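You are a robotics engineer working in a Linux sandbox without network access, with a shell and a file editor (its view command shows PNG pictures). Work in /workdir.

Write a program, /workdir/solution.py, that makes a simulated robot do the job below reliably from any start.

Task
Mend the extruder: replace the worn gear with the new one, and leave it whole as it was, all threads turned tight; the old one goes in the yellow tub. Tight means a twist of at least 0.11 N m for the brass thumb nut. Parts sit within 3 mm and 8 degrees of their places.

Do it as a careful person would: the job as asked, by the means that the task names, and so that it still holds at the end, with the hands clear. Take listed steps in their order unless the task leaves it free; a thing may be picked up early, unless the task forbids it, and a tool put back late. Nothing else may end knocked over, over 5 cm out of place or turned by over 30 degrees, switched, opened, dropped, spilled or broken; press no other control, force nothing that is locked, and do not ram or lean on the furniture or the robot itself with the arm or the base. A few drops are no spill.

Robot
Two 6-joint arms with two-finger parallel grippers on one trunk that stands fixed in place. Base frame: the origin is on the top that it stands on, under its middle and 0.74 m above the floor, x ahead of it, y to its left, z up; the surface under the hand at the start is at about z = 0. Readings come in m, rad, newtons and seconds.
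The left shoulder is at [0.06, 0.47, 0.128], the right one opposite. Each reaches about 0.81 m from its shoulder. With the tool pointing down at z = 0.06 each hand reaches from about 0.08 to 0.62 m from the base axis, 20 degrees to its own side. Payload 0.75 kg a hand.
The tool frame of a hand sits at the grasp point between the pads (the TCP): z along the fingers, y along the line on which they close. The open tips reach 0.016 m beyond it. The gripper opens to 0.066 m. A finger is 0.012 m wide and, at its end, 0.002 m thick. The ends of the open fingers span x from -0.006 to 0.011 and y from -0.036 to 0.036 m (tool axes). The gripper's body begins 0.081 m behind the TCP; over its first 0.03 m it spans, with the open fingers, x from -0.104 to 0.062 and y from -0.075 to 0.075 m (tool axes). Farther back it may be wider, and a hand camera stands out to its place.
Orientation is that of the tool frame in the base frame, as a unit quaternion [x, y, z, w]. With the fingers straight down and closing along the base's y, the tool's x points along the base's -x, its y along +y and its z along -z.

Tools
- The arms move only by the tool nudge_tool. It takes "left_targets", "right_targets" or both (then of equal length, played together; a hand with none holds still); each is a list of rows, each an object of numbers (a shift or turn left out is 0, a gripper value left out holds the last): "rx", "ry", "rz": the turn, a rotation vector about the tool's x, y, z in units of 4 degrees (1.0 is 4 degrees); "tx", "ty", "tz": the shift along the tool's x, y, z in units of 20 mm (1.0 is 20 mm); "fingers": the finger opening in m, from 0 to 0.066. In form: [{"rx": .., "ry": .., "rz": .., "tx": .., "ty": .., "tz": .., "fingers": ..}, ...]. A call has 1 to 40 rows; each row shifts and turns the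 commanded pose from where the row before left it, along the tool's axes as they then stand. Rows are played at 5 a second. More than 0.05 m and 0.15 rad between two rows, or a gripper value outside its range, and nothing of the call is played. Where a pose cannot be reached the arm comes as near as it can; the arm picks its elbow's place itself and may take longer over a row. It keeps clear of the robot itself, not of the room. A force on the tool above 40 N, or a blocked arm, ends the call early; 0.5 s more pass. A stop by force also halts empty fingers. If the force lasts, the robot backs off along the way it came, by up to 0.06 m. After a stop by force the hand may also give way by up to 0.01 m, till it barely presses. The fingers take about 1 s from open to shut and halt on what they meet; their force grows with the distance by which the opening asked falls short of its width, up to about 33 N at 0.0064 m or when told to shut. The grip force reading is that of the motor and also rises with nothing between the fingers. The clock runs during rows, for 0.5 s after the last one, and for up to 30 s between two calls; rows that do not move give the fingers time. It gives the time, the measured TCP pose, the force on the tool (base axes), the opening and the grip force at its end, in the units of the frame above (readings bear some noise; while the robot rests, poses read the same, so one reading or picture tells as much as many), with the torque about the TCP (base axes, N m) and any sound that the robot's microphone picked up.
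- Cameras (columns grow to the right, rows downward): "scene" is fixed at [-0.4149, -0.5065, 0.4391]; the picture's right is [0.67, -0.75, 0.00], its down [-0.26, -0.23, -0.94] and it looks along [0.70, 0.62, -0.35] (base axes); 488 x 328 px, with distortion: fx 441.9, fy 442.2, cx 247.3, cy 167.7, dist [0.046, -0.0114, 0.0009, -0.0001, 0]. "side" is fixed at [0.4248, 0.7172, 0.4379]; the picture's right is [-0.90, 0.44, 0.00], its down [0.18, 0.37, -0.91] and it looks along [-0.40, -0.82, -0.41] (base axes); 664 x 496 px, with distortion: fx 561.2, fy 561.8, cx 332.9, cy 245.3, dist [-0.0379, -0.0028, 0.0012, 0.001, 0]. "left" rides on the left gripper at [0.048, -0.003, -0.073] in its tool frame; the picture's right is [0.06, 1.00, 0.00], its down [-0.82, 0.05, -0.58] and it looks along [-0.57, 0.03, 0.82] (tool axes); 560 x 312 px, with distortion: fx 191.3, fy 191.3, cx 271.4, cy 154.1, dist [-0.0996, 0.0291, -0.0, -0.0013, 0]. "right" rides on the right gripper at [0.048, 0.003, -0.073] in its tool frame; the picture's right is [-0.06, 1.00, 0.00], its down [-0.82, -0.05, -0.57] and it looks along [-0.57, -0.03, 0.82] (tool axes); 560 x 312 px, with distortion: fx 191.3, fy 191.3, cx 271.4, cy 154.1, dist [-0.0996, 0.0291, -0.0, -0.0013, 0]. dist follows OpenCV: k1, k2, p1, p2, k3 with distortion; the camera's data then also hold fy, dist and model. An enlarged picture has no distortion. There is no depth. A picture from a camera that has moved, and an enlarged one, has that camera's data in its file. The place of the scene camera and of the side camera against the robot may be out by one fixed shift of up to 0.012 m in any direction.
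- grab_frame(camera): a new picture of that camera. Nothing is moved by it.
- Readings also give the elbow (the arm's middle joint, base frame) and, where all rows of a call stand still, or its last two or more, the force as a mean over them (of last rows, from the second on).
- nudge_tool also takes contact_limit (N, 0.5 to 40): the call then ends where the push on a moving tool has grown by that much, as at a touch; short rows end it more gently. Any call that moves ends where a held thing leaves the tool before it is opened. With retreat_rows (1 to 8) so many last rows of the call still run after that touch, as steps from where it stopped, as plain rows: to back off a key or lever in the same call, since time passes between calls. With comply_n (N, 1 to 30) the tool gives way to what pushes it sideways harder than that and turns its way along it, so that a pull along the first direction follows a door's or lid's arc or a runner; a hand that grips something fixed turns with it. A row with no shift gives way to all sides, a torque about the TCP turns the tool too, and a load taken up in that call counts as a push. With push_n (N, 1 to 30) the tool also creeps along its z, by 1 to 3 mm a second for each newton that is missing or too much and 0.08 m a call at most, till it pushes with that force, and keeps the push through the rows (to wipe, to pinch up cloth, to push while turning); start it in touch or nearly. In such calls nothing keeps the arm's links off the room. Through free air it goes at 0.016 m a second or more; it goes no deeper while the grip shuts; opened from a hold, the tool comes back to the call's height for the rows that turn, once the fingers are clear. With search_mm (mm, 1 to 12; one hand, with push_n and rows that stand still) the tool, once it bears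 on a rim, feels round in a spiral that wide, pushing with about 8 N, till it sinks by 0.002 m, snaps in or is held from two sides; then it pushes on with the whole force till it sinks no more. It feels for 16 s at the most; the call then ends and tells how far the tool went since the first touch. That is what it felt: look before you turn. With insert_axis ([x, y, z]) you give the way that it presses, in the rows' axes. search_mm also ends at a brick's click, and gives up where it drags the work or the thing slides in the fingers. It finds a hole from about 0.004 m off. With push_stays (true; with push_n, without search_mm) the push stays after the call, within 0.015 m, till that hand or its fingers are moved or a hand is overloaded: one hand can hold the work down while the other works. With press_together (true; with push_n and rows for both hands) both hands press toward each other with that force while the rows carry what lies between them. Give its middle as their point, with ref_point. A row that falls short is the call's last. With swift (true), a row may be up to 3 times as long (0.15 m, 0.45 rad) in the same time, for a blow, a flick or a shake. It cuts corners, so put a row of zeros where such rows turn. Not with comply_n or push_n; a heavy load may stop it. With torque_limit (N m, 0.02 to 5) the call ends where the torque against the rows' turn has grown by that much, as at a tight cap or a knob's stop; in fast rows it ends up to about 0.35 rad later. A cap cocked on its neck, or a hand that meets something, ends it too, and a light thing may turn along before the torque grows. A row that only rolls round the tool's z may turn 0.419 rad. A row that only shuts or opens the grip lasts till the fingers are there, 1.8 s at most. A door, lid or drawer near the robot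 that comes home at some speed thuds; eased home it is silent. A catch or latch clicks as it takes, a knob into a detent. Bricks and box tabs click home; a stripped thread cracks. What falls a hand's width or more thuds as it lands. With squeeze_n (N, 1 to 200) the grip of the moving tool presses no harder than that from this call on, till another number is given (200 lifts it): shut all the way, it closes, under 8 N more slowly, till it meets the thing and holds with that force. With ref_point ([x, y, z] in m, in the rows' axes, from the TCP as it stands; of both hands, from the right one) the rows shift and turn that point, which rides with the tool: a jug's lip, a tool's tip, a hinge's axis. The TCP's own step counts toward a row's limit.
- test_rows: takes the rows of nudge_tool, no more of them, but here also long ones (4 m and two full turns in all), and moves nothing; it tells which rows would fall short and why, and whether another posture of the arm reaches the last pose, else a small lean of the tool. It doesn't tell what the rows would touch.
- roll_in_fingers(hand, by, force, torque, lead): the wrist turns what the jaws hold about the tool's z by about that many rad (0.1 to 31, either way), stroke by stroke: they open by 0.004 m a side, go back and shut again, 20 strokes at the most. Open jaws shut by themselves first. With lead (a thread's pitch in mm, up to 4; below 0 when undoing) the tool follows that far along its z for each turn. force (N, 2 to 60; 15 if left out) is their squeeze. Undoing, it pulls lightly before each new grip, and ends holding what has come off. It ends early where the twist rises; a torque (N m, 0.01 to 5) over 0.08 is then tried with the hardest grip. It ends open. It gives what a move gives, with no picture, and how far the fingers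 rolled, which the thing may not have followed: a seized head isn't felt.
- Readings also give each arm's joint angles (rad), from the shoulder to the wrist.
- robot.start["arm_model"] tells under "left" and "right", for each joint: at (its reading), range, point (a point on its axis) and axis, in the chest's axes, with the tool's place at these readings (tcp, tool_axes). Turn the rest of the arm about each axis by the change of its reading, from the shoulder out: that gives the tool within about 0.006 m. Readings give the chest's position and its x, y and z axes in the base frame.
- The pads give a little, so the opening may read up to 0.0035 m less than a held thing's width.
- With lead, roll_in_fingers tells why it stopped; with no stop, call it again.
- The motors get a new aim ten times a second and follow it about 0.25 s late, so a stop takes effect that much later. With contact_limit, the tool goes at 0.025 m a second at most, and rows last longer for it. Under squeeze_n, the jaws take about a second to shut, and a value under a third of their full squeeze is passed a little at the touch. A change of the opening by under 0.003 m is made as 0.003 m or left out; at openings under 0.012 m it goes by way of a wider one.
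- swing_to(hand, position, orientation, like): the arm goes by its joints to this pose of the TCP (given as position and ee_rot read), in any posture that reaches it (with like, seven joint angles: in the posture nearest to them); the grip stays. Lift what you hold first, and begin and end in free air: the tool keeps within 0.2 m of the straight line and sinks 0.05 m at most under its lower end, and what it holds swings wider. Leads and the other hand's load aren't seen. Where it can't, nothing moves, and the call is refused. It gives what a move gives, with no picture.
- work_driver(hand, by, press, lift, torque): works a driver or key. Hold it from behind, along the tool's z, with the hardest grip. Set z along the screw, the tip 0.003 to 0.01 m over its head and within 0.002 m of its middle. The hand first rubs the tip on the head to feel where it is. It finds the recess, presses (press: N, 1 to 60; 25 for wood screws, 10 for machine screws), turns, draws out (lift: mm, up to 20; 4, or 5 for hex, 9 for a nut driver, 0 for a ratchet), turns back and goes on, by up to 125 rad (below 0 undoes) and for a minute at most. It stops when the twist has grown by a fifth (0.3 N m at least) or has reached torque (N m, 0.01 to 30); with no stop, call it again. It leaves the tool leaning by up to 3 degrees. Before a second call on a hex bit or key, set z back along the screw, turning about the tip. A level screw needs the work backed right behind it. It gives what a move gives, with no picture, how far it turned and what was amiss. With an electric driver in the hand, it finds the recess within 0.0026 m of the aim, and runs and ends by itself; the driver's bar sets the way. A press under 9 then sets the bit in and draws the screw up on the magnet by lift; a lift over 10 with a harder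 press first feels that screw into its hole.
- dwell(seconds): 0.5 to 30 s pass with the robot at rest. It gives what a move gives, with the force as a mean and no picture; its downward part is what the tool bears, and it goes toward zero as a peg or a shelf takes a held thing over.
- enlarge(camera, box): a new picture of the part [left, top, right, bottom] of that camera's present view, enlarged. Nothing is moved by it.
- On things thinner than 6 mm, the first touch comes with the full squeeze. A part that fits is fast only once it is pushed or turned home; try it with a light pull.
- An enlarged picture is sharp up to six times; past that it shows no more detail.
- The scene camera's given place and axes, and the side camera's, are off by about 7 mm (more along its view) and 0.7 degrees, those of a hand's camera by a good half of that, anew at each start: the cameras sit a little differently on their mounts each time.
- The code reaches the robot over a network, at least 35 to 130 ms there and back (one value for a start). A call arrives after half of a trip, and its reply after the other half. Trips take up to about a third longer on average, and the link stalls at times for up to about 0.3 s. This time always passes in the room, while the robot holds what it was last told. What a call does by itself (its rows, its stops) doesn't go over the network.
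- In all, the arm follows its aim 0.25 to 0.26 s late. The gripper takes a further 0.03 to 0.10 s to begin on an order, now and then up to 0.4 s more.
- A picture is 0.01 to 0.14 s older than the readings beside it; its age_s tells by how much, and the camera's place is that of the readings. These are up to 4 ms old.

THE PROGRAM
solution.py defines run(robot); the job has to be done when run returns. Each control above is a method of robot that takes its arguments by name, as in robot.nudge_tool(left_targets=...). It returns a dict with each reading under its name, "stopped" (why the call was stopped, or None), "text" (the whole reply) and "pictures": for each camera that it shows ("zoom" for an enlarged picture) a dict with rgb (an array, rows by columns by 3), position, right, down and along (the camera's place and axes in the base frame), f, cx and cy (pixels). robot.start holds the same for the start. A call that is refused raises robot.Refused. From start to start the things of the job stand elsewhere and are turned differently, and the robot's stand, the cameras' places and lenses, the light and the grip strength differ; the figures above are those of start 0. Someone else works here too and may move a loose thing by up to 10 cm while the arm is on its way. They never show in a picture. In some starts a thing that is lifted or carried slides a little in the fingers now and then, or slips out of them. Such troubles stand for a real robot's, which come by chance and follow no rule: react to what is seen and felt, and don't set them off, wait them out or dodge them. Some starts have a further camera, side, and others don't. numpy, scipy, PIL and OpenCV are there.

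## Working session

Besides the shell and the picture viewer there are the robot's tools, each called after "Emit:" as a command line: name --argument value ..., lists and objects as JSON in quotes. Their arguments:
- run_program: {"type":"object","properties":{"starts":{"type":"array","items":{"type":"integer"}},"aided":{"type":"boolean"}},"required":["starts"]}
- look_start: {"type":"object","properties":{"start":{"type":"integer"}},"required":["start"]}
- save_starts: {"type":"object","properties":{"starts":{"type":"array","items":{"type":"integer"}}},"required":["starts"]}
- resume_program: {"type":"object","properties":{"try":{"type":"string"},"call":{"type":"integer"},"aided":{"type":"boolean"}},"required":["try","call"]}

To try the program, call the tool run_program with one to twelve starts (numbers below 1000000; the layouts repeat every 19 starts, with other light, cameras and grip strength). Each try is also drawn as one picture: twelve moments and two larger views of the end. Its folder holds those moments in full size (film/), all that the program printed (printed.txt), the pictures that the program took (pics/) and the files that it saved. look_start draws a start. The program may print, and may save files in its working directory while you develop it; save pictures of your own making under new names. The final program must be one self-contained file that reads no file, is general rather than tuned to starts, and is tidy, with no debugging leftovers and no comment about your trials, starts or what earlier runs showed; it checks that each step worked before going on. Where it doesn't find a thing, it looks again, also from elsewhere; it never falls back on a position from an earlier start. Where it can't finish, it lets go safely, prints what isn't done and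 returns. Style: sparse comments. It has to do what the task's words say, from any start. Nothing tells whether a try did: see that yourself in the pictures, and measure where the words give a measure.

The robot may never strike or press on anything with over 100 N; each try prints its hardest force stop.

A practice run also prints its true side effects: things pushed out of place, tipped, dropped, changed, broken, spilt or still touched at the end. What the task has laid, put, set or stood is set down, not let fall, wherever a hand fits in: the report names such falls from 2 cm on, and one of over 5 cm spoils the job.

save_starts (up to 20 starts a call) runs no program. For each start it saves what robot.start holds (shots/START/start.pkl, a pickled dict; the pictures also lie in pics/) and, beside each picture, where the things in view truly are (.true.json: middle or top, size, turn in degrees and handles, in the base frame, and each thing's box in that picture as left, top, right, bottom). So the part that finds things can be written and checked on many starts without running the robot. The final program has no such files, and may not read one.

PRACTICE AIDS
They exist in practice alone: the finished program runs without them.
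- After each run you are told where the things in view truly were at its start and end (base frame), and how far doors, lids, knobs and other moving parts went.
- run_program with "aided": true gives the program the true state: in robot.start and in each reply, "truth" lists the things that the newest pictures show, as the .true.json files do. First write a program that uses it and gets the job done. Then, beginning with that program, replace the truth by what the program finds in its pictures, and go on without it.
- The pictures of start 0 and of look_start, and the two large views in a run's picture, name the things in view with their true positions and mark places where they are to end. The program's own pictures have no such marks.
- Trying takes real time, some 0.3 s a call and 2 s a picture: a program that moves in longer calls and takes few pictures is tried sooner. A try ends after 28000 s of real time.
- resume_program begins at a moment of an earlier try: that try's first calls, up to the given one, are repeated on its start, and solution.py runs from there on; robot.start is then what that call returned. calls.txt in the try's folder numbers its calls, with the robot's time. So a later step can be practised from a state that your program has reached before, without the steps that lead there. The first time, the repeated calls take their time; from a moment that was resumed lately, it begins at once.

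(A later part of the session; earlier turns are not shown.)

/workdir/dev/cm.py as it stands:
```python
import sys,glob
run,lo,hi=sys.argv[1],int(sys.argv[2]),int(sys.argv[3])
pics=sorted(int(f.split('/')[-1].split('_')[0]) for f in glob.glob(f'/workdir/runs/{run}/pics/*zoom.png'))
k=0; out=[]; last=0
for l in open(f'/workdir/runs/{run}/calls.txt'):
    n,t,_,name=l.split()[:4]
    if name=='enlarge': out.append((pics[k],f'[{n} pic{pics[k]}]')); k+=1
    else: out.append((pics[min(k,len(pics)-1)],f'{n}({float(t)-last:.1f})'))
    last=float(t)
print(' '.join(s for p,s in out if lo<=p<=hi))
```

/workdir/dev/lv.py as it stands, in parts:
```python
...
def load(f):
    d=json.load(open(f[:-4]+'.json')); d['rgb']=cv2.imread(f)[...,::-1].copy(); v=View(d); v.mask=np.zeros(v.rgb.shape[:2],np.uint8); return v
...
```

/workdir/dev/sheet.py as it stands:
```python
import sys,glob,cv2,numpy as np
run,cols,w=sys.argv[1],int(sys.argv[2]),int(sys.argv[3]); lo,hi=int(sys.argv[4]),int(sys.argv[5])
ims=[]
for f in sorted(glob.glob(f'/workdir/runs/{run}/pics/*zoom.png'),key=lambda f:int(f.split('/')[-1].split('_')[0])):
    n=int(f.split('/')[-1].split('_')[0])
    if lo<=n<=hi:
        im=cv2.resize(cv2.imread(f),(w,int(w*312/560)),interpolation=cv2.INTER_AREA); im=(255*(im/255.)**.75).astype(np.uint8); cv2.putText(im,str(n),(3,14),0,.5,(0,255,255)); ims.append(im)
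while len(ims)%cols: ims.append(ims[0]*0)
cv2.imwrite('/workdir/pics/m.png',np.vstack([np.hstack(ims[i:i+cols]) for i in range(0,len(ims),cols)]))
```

View /workdir/pics/m187.png

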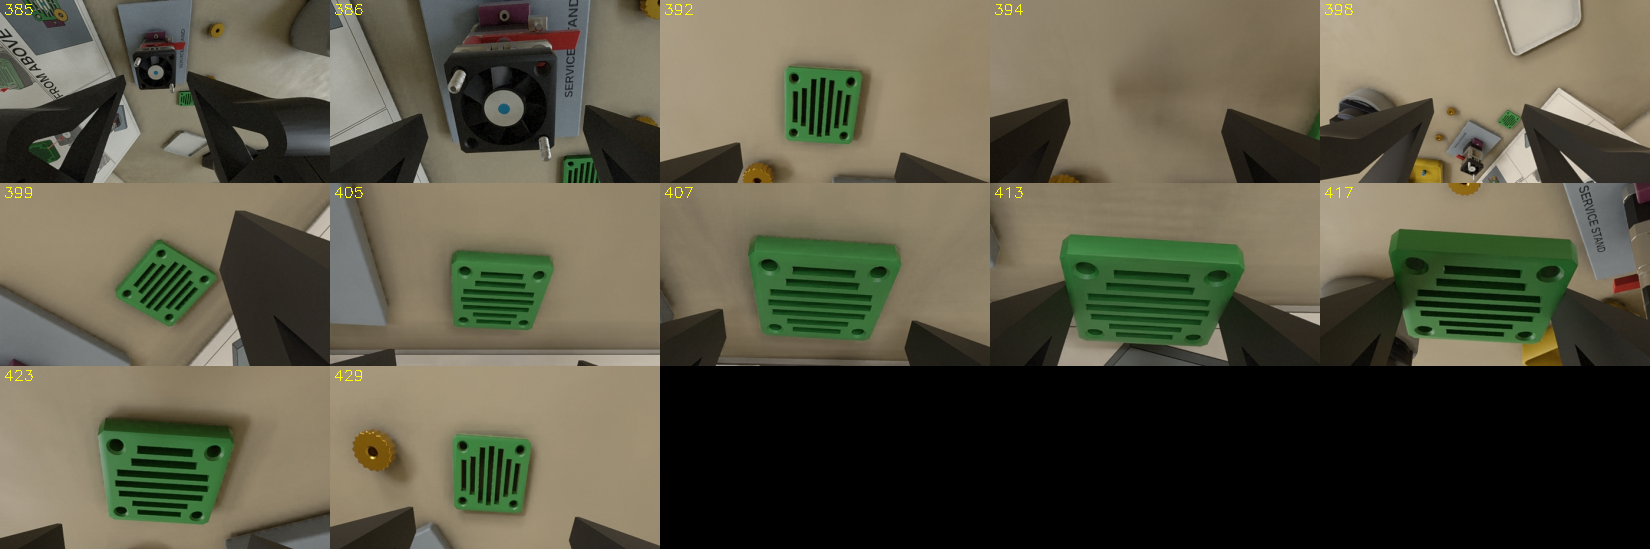

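View /workdir/pics/m187b.png

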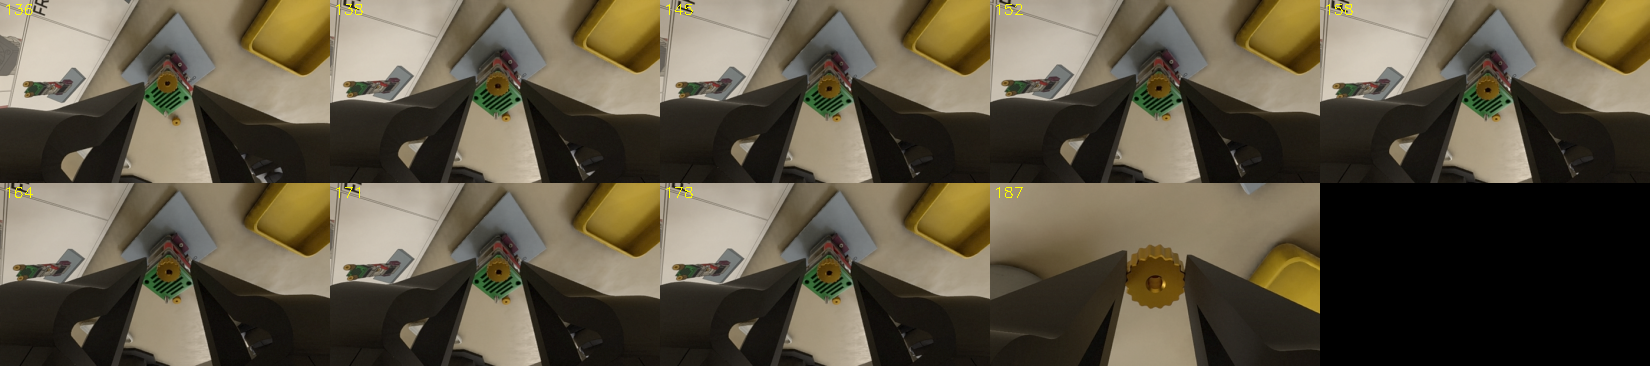

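```bash
cd /workdir && ls runs/064_start187/pics | sed -n 1,6p && python3 - <<'EOF'
import json,glob,numpy as np
for f in sorted(glob.glob('runs/064_start187/pics/*zoom.json'),key=lambda f:int(f.split('/')[-1].split('_')[0])):
    n=int(f.split('/')[-1].split('_')[0])
    if 190<=n<=225 or 385<=n<=460:
        d=json.load(open(f)); r=np.array(d['right']); p=np.array(d['position'])*1000
        print(n,p.round(),'heading %.0f'%((np.degrees(np.arctan2(r[1],r[0]))+90+180)%360-180))
EOF
python3 dev/sheet.py 064_start187 5 330 423 460
```

```text
000_left.json
000_left.png
000_right.json
000_right.png
000_scene.json
000_scene.png
193 [195.  16. 130.] heading 46
197 [258.  43. 224.] heading 88
199 [258.  42. 200.] heading 88
207 [208. 162. 225.] heading 87
212 [208. 158. 120.] heading 87
217 [257.  43. 221.] heading 88
219 [258.  42. 189.] heading 88
385 [259. -45. 197.] heading -103
386 [259. -45. 197.] heading -103
392 [208. 160. 159.] heading 87
394 [209. 160. 104.] heading 87
398 [147. 252. 321.] heading 117
399 [146. 253. 321.] heading 117
405 [187. 104. 108.] heading 177
407 [216. 112.  72.] heading 176
413 [215. 111.  90.] heading 176
417 [256. 188. 191.] heading 57
423 [258. 186.  90.] heading 56
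429 [170. 142. 157.] heading 147
431 [171. 139. 103.] heading 147
436 [171. 138. 119.] heading 147
439 [256.  43. 222.] heading 89
441 [259.  40. 205.] heading 88
442 [259.  40. 205.] heading 88
446 [256.  40. 198.] heading 88
448 [257.  41. 194.] heading 88
450 [256.  41. 185.] heading 88
453 [257.  41. 202.] heading 88
454 [257.  41. 202.] heading 88
459 [193.  16. 173.] heading 46
```

View /workdir/pics/m.png

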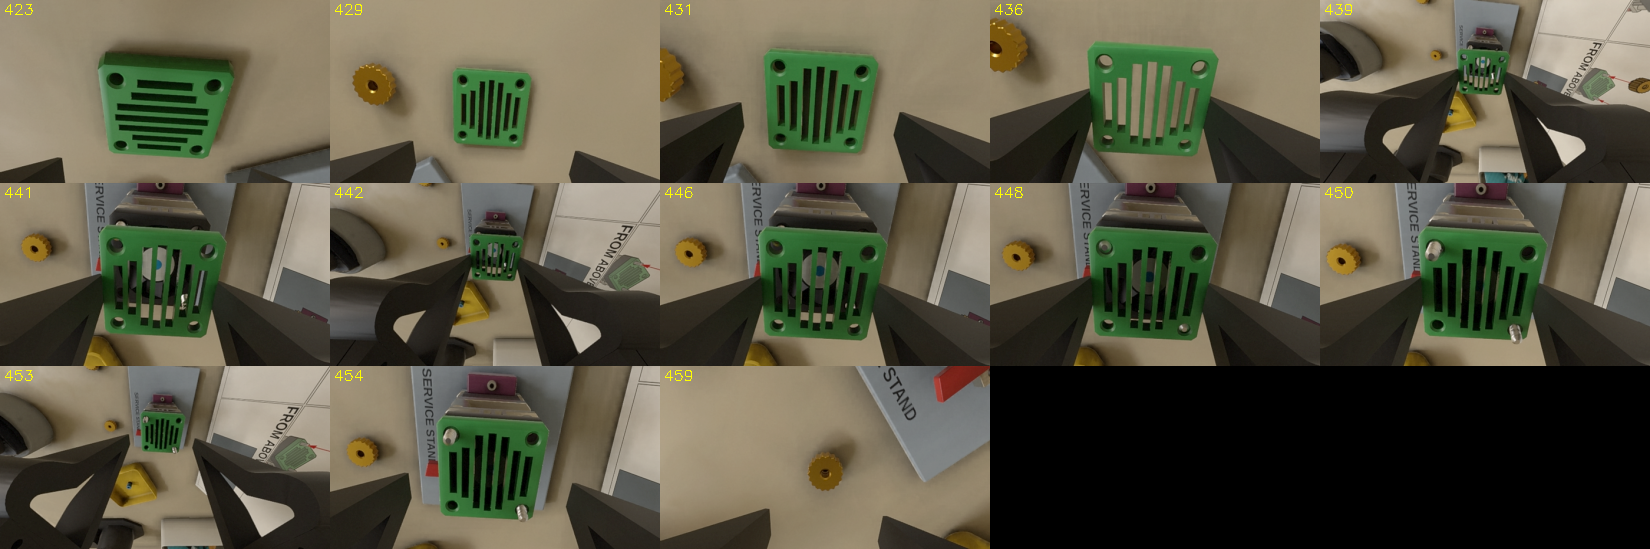

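```bash
cd /workdir && python3 dev/sheet.py 064_start186 8 210 545 612 && cp pics/m.png pics/m186.png && python3 - <<'EOF'
import subprocess,cv2,numpy as np
rows=[]
for run,lo,hi in (('064_start183',286,304),('064_start191',420,438),('064_start192',471,489)):
    subprocess.run(['python3','dev/sheet.py',run,'8','210',str(lo),str(hi)])
    rows.append(cv2.imread('pics/m.png'))
cv2.imwrite('pics/m3.png',np.vstack(rows))
EOF
python3 dev/cm.py 064_start186 545 612
```

```text
467(1.5) 468(1.6) 469(1.5) 470(1.5) 471(1.1) 472(0.8) 473(0.8) 474(0.9) 475(0.8) 476(0.9) 477(0.9) 478(0.8) 479(0.9) 480(0.9) 481(1.0) 482(1.0) 483(0.8) 484(1.1) 485(0.8) 486(0.9) 487(0.8) 488(0.9) 489(1.0) 490(0.9) 491(0.9) 492(0.8) 493(0.9) 494(1.4) 495(1.3) [496 pic546] [497 pic547] 498(1.2) 499(1.0) 500(3.1) 501(2.1) [502 pic552] 503(1.9) [504 pic554] 505(1.1) 506(3.1) 507(1.9) [508 pic558] [509 pic559] [510 pic560] [511 pic561] [512 pic562] [513 pic563] [514 pic564] 515(1.3) [516 pic566] [517 pic567] [518 pic568] [519 pic569] [520 pic570] [521 pic571] 522(1.7) [523 pic573] [524 pic574] [525 pic575] [526 pic576] [527 pic577] 528(2.1) [529 pic579] [530 pic580] [531 pic581] [532 pic582] [533 pic583] 534(2.3) [535 pic586] [536 pic587] [537 pic588] [538 pic589] [539 pic590] [540 pic591] 541(2.3) [542 pic593] [543 pic594] 544(2.1) 545(1.2) 546(3.5) 547(2.0) [548 pic599] 549(1.9) [550 pic601] 551(1.5) 552(1.4) 553(1.5) 554(1.4) 555(1.1) 556(0.8) 557(1.5) 558(1.5) [559 pic610]
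```

View /workdir/pics/m186.png

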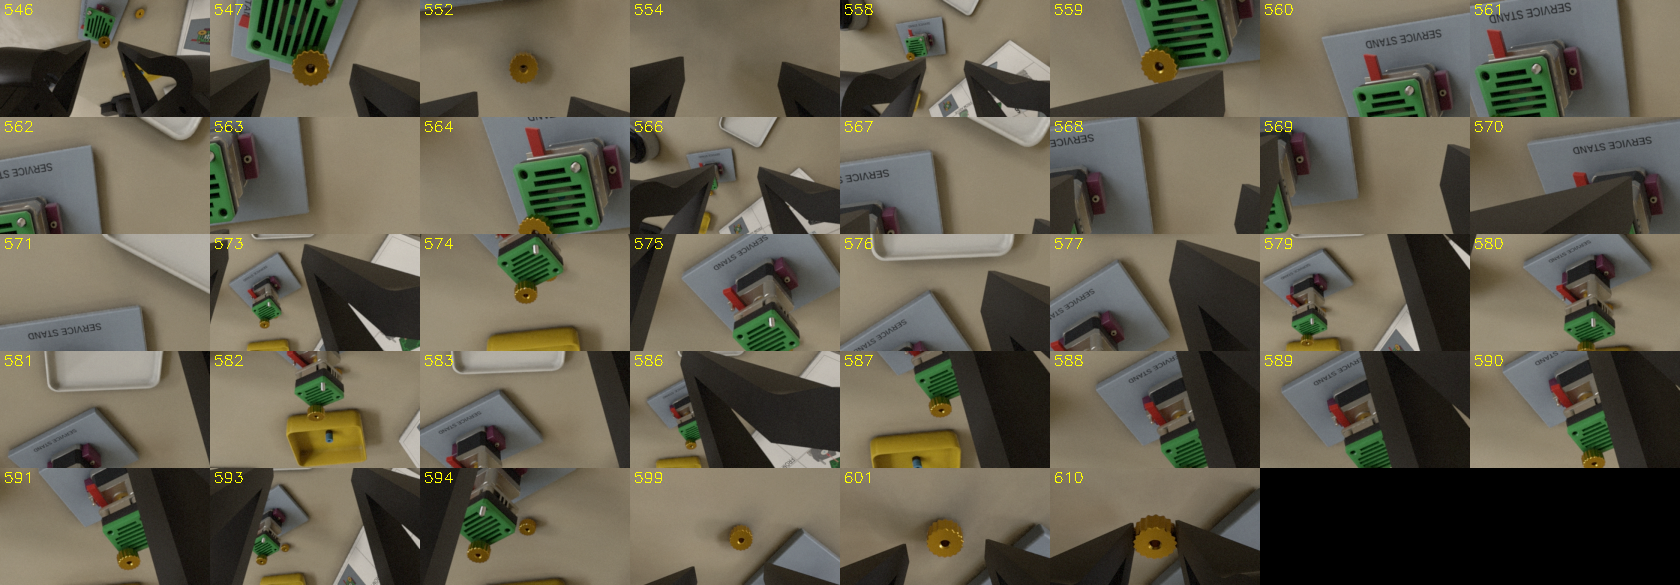

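View /workdir/pics/m3.png

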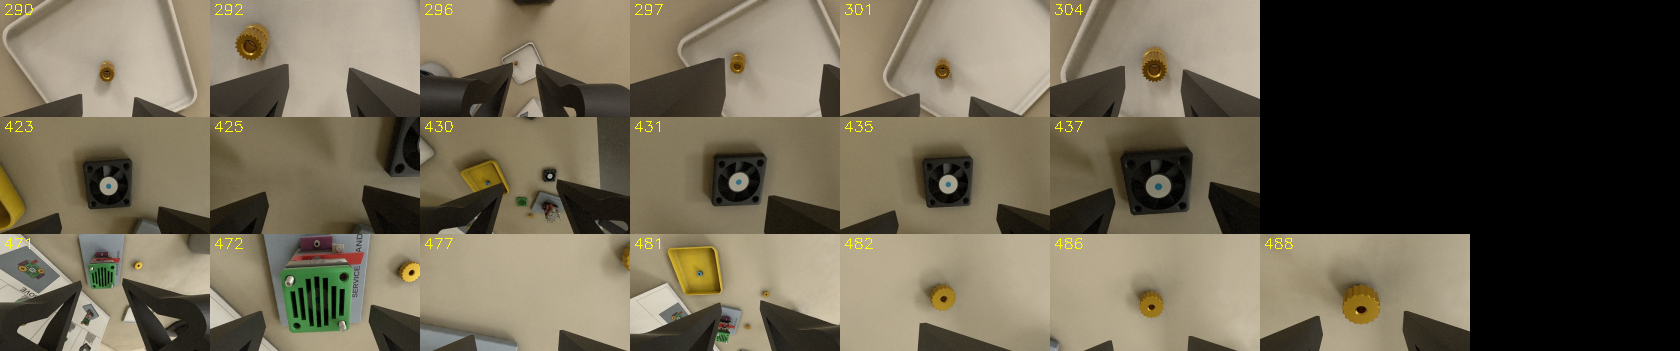

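```bash
cd /workdir && cmp solution.py runs/064_start193/solution.py && cmp solution.py runs/060_start170/solution.py && grep -c "^def run" solution.py && grep -nE "truth|open\(|pickle|imwrite" solution.py
```

```text
1
```

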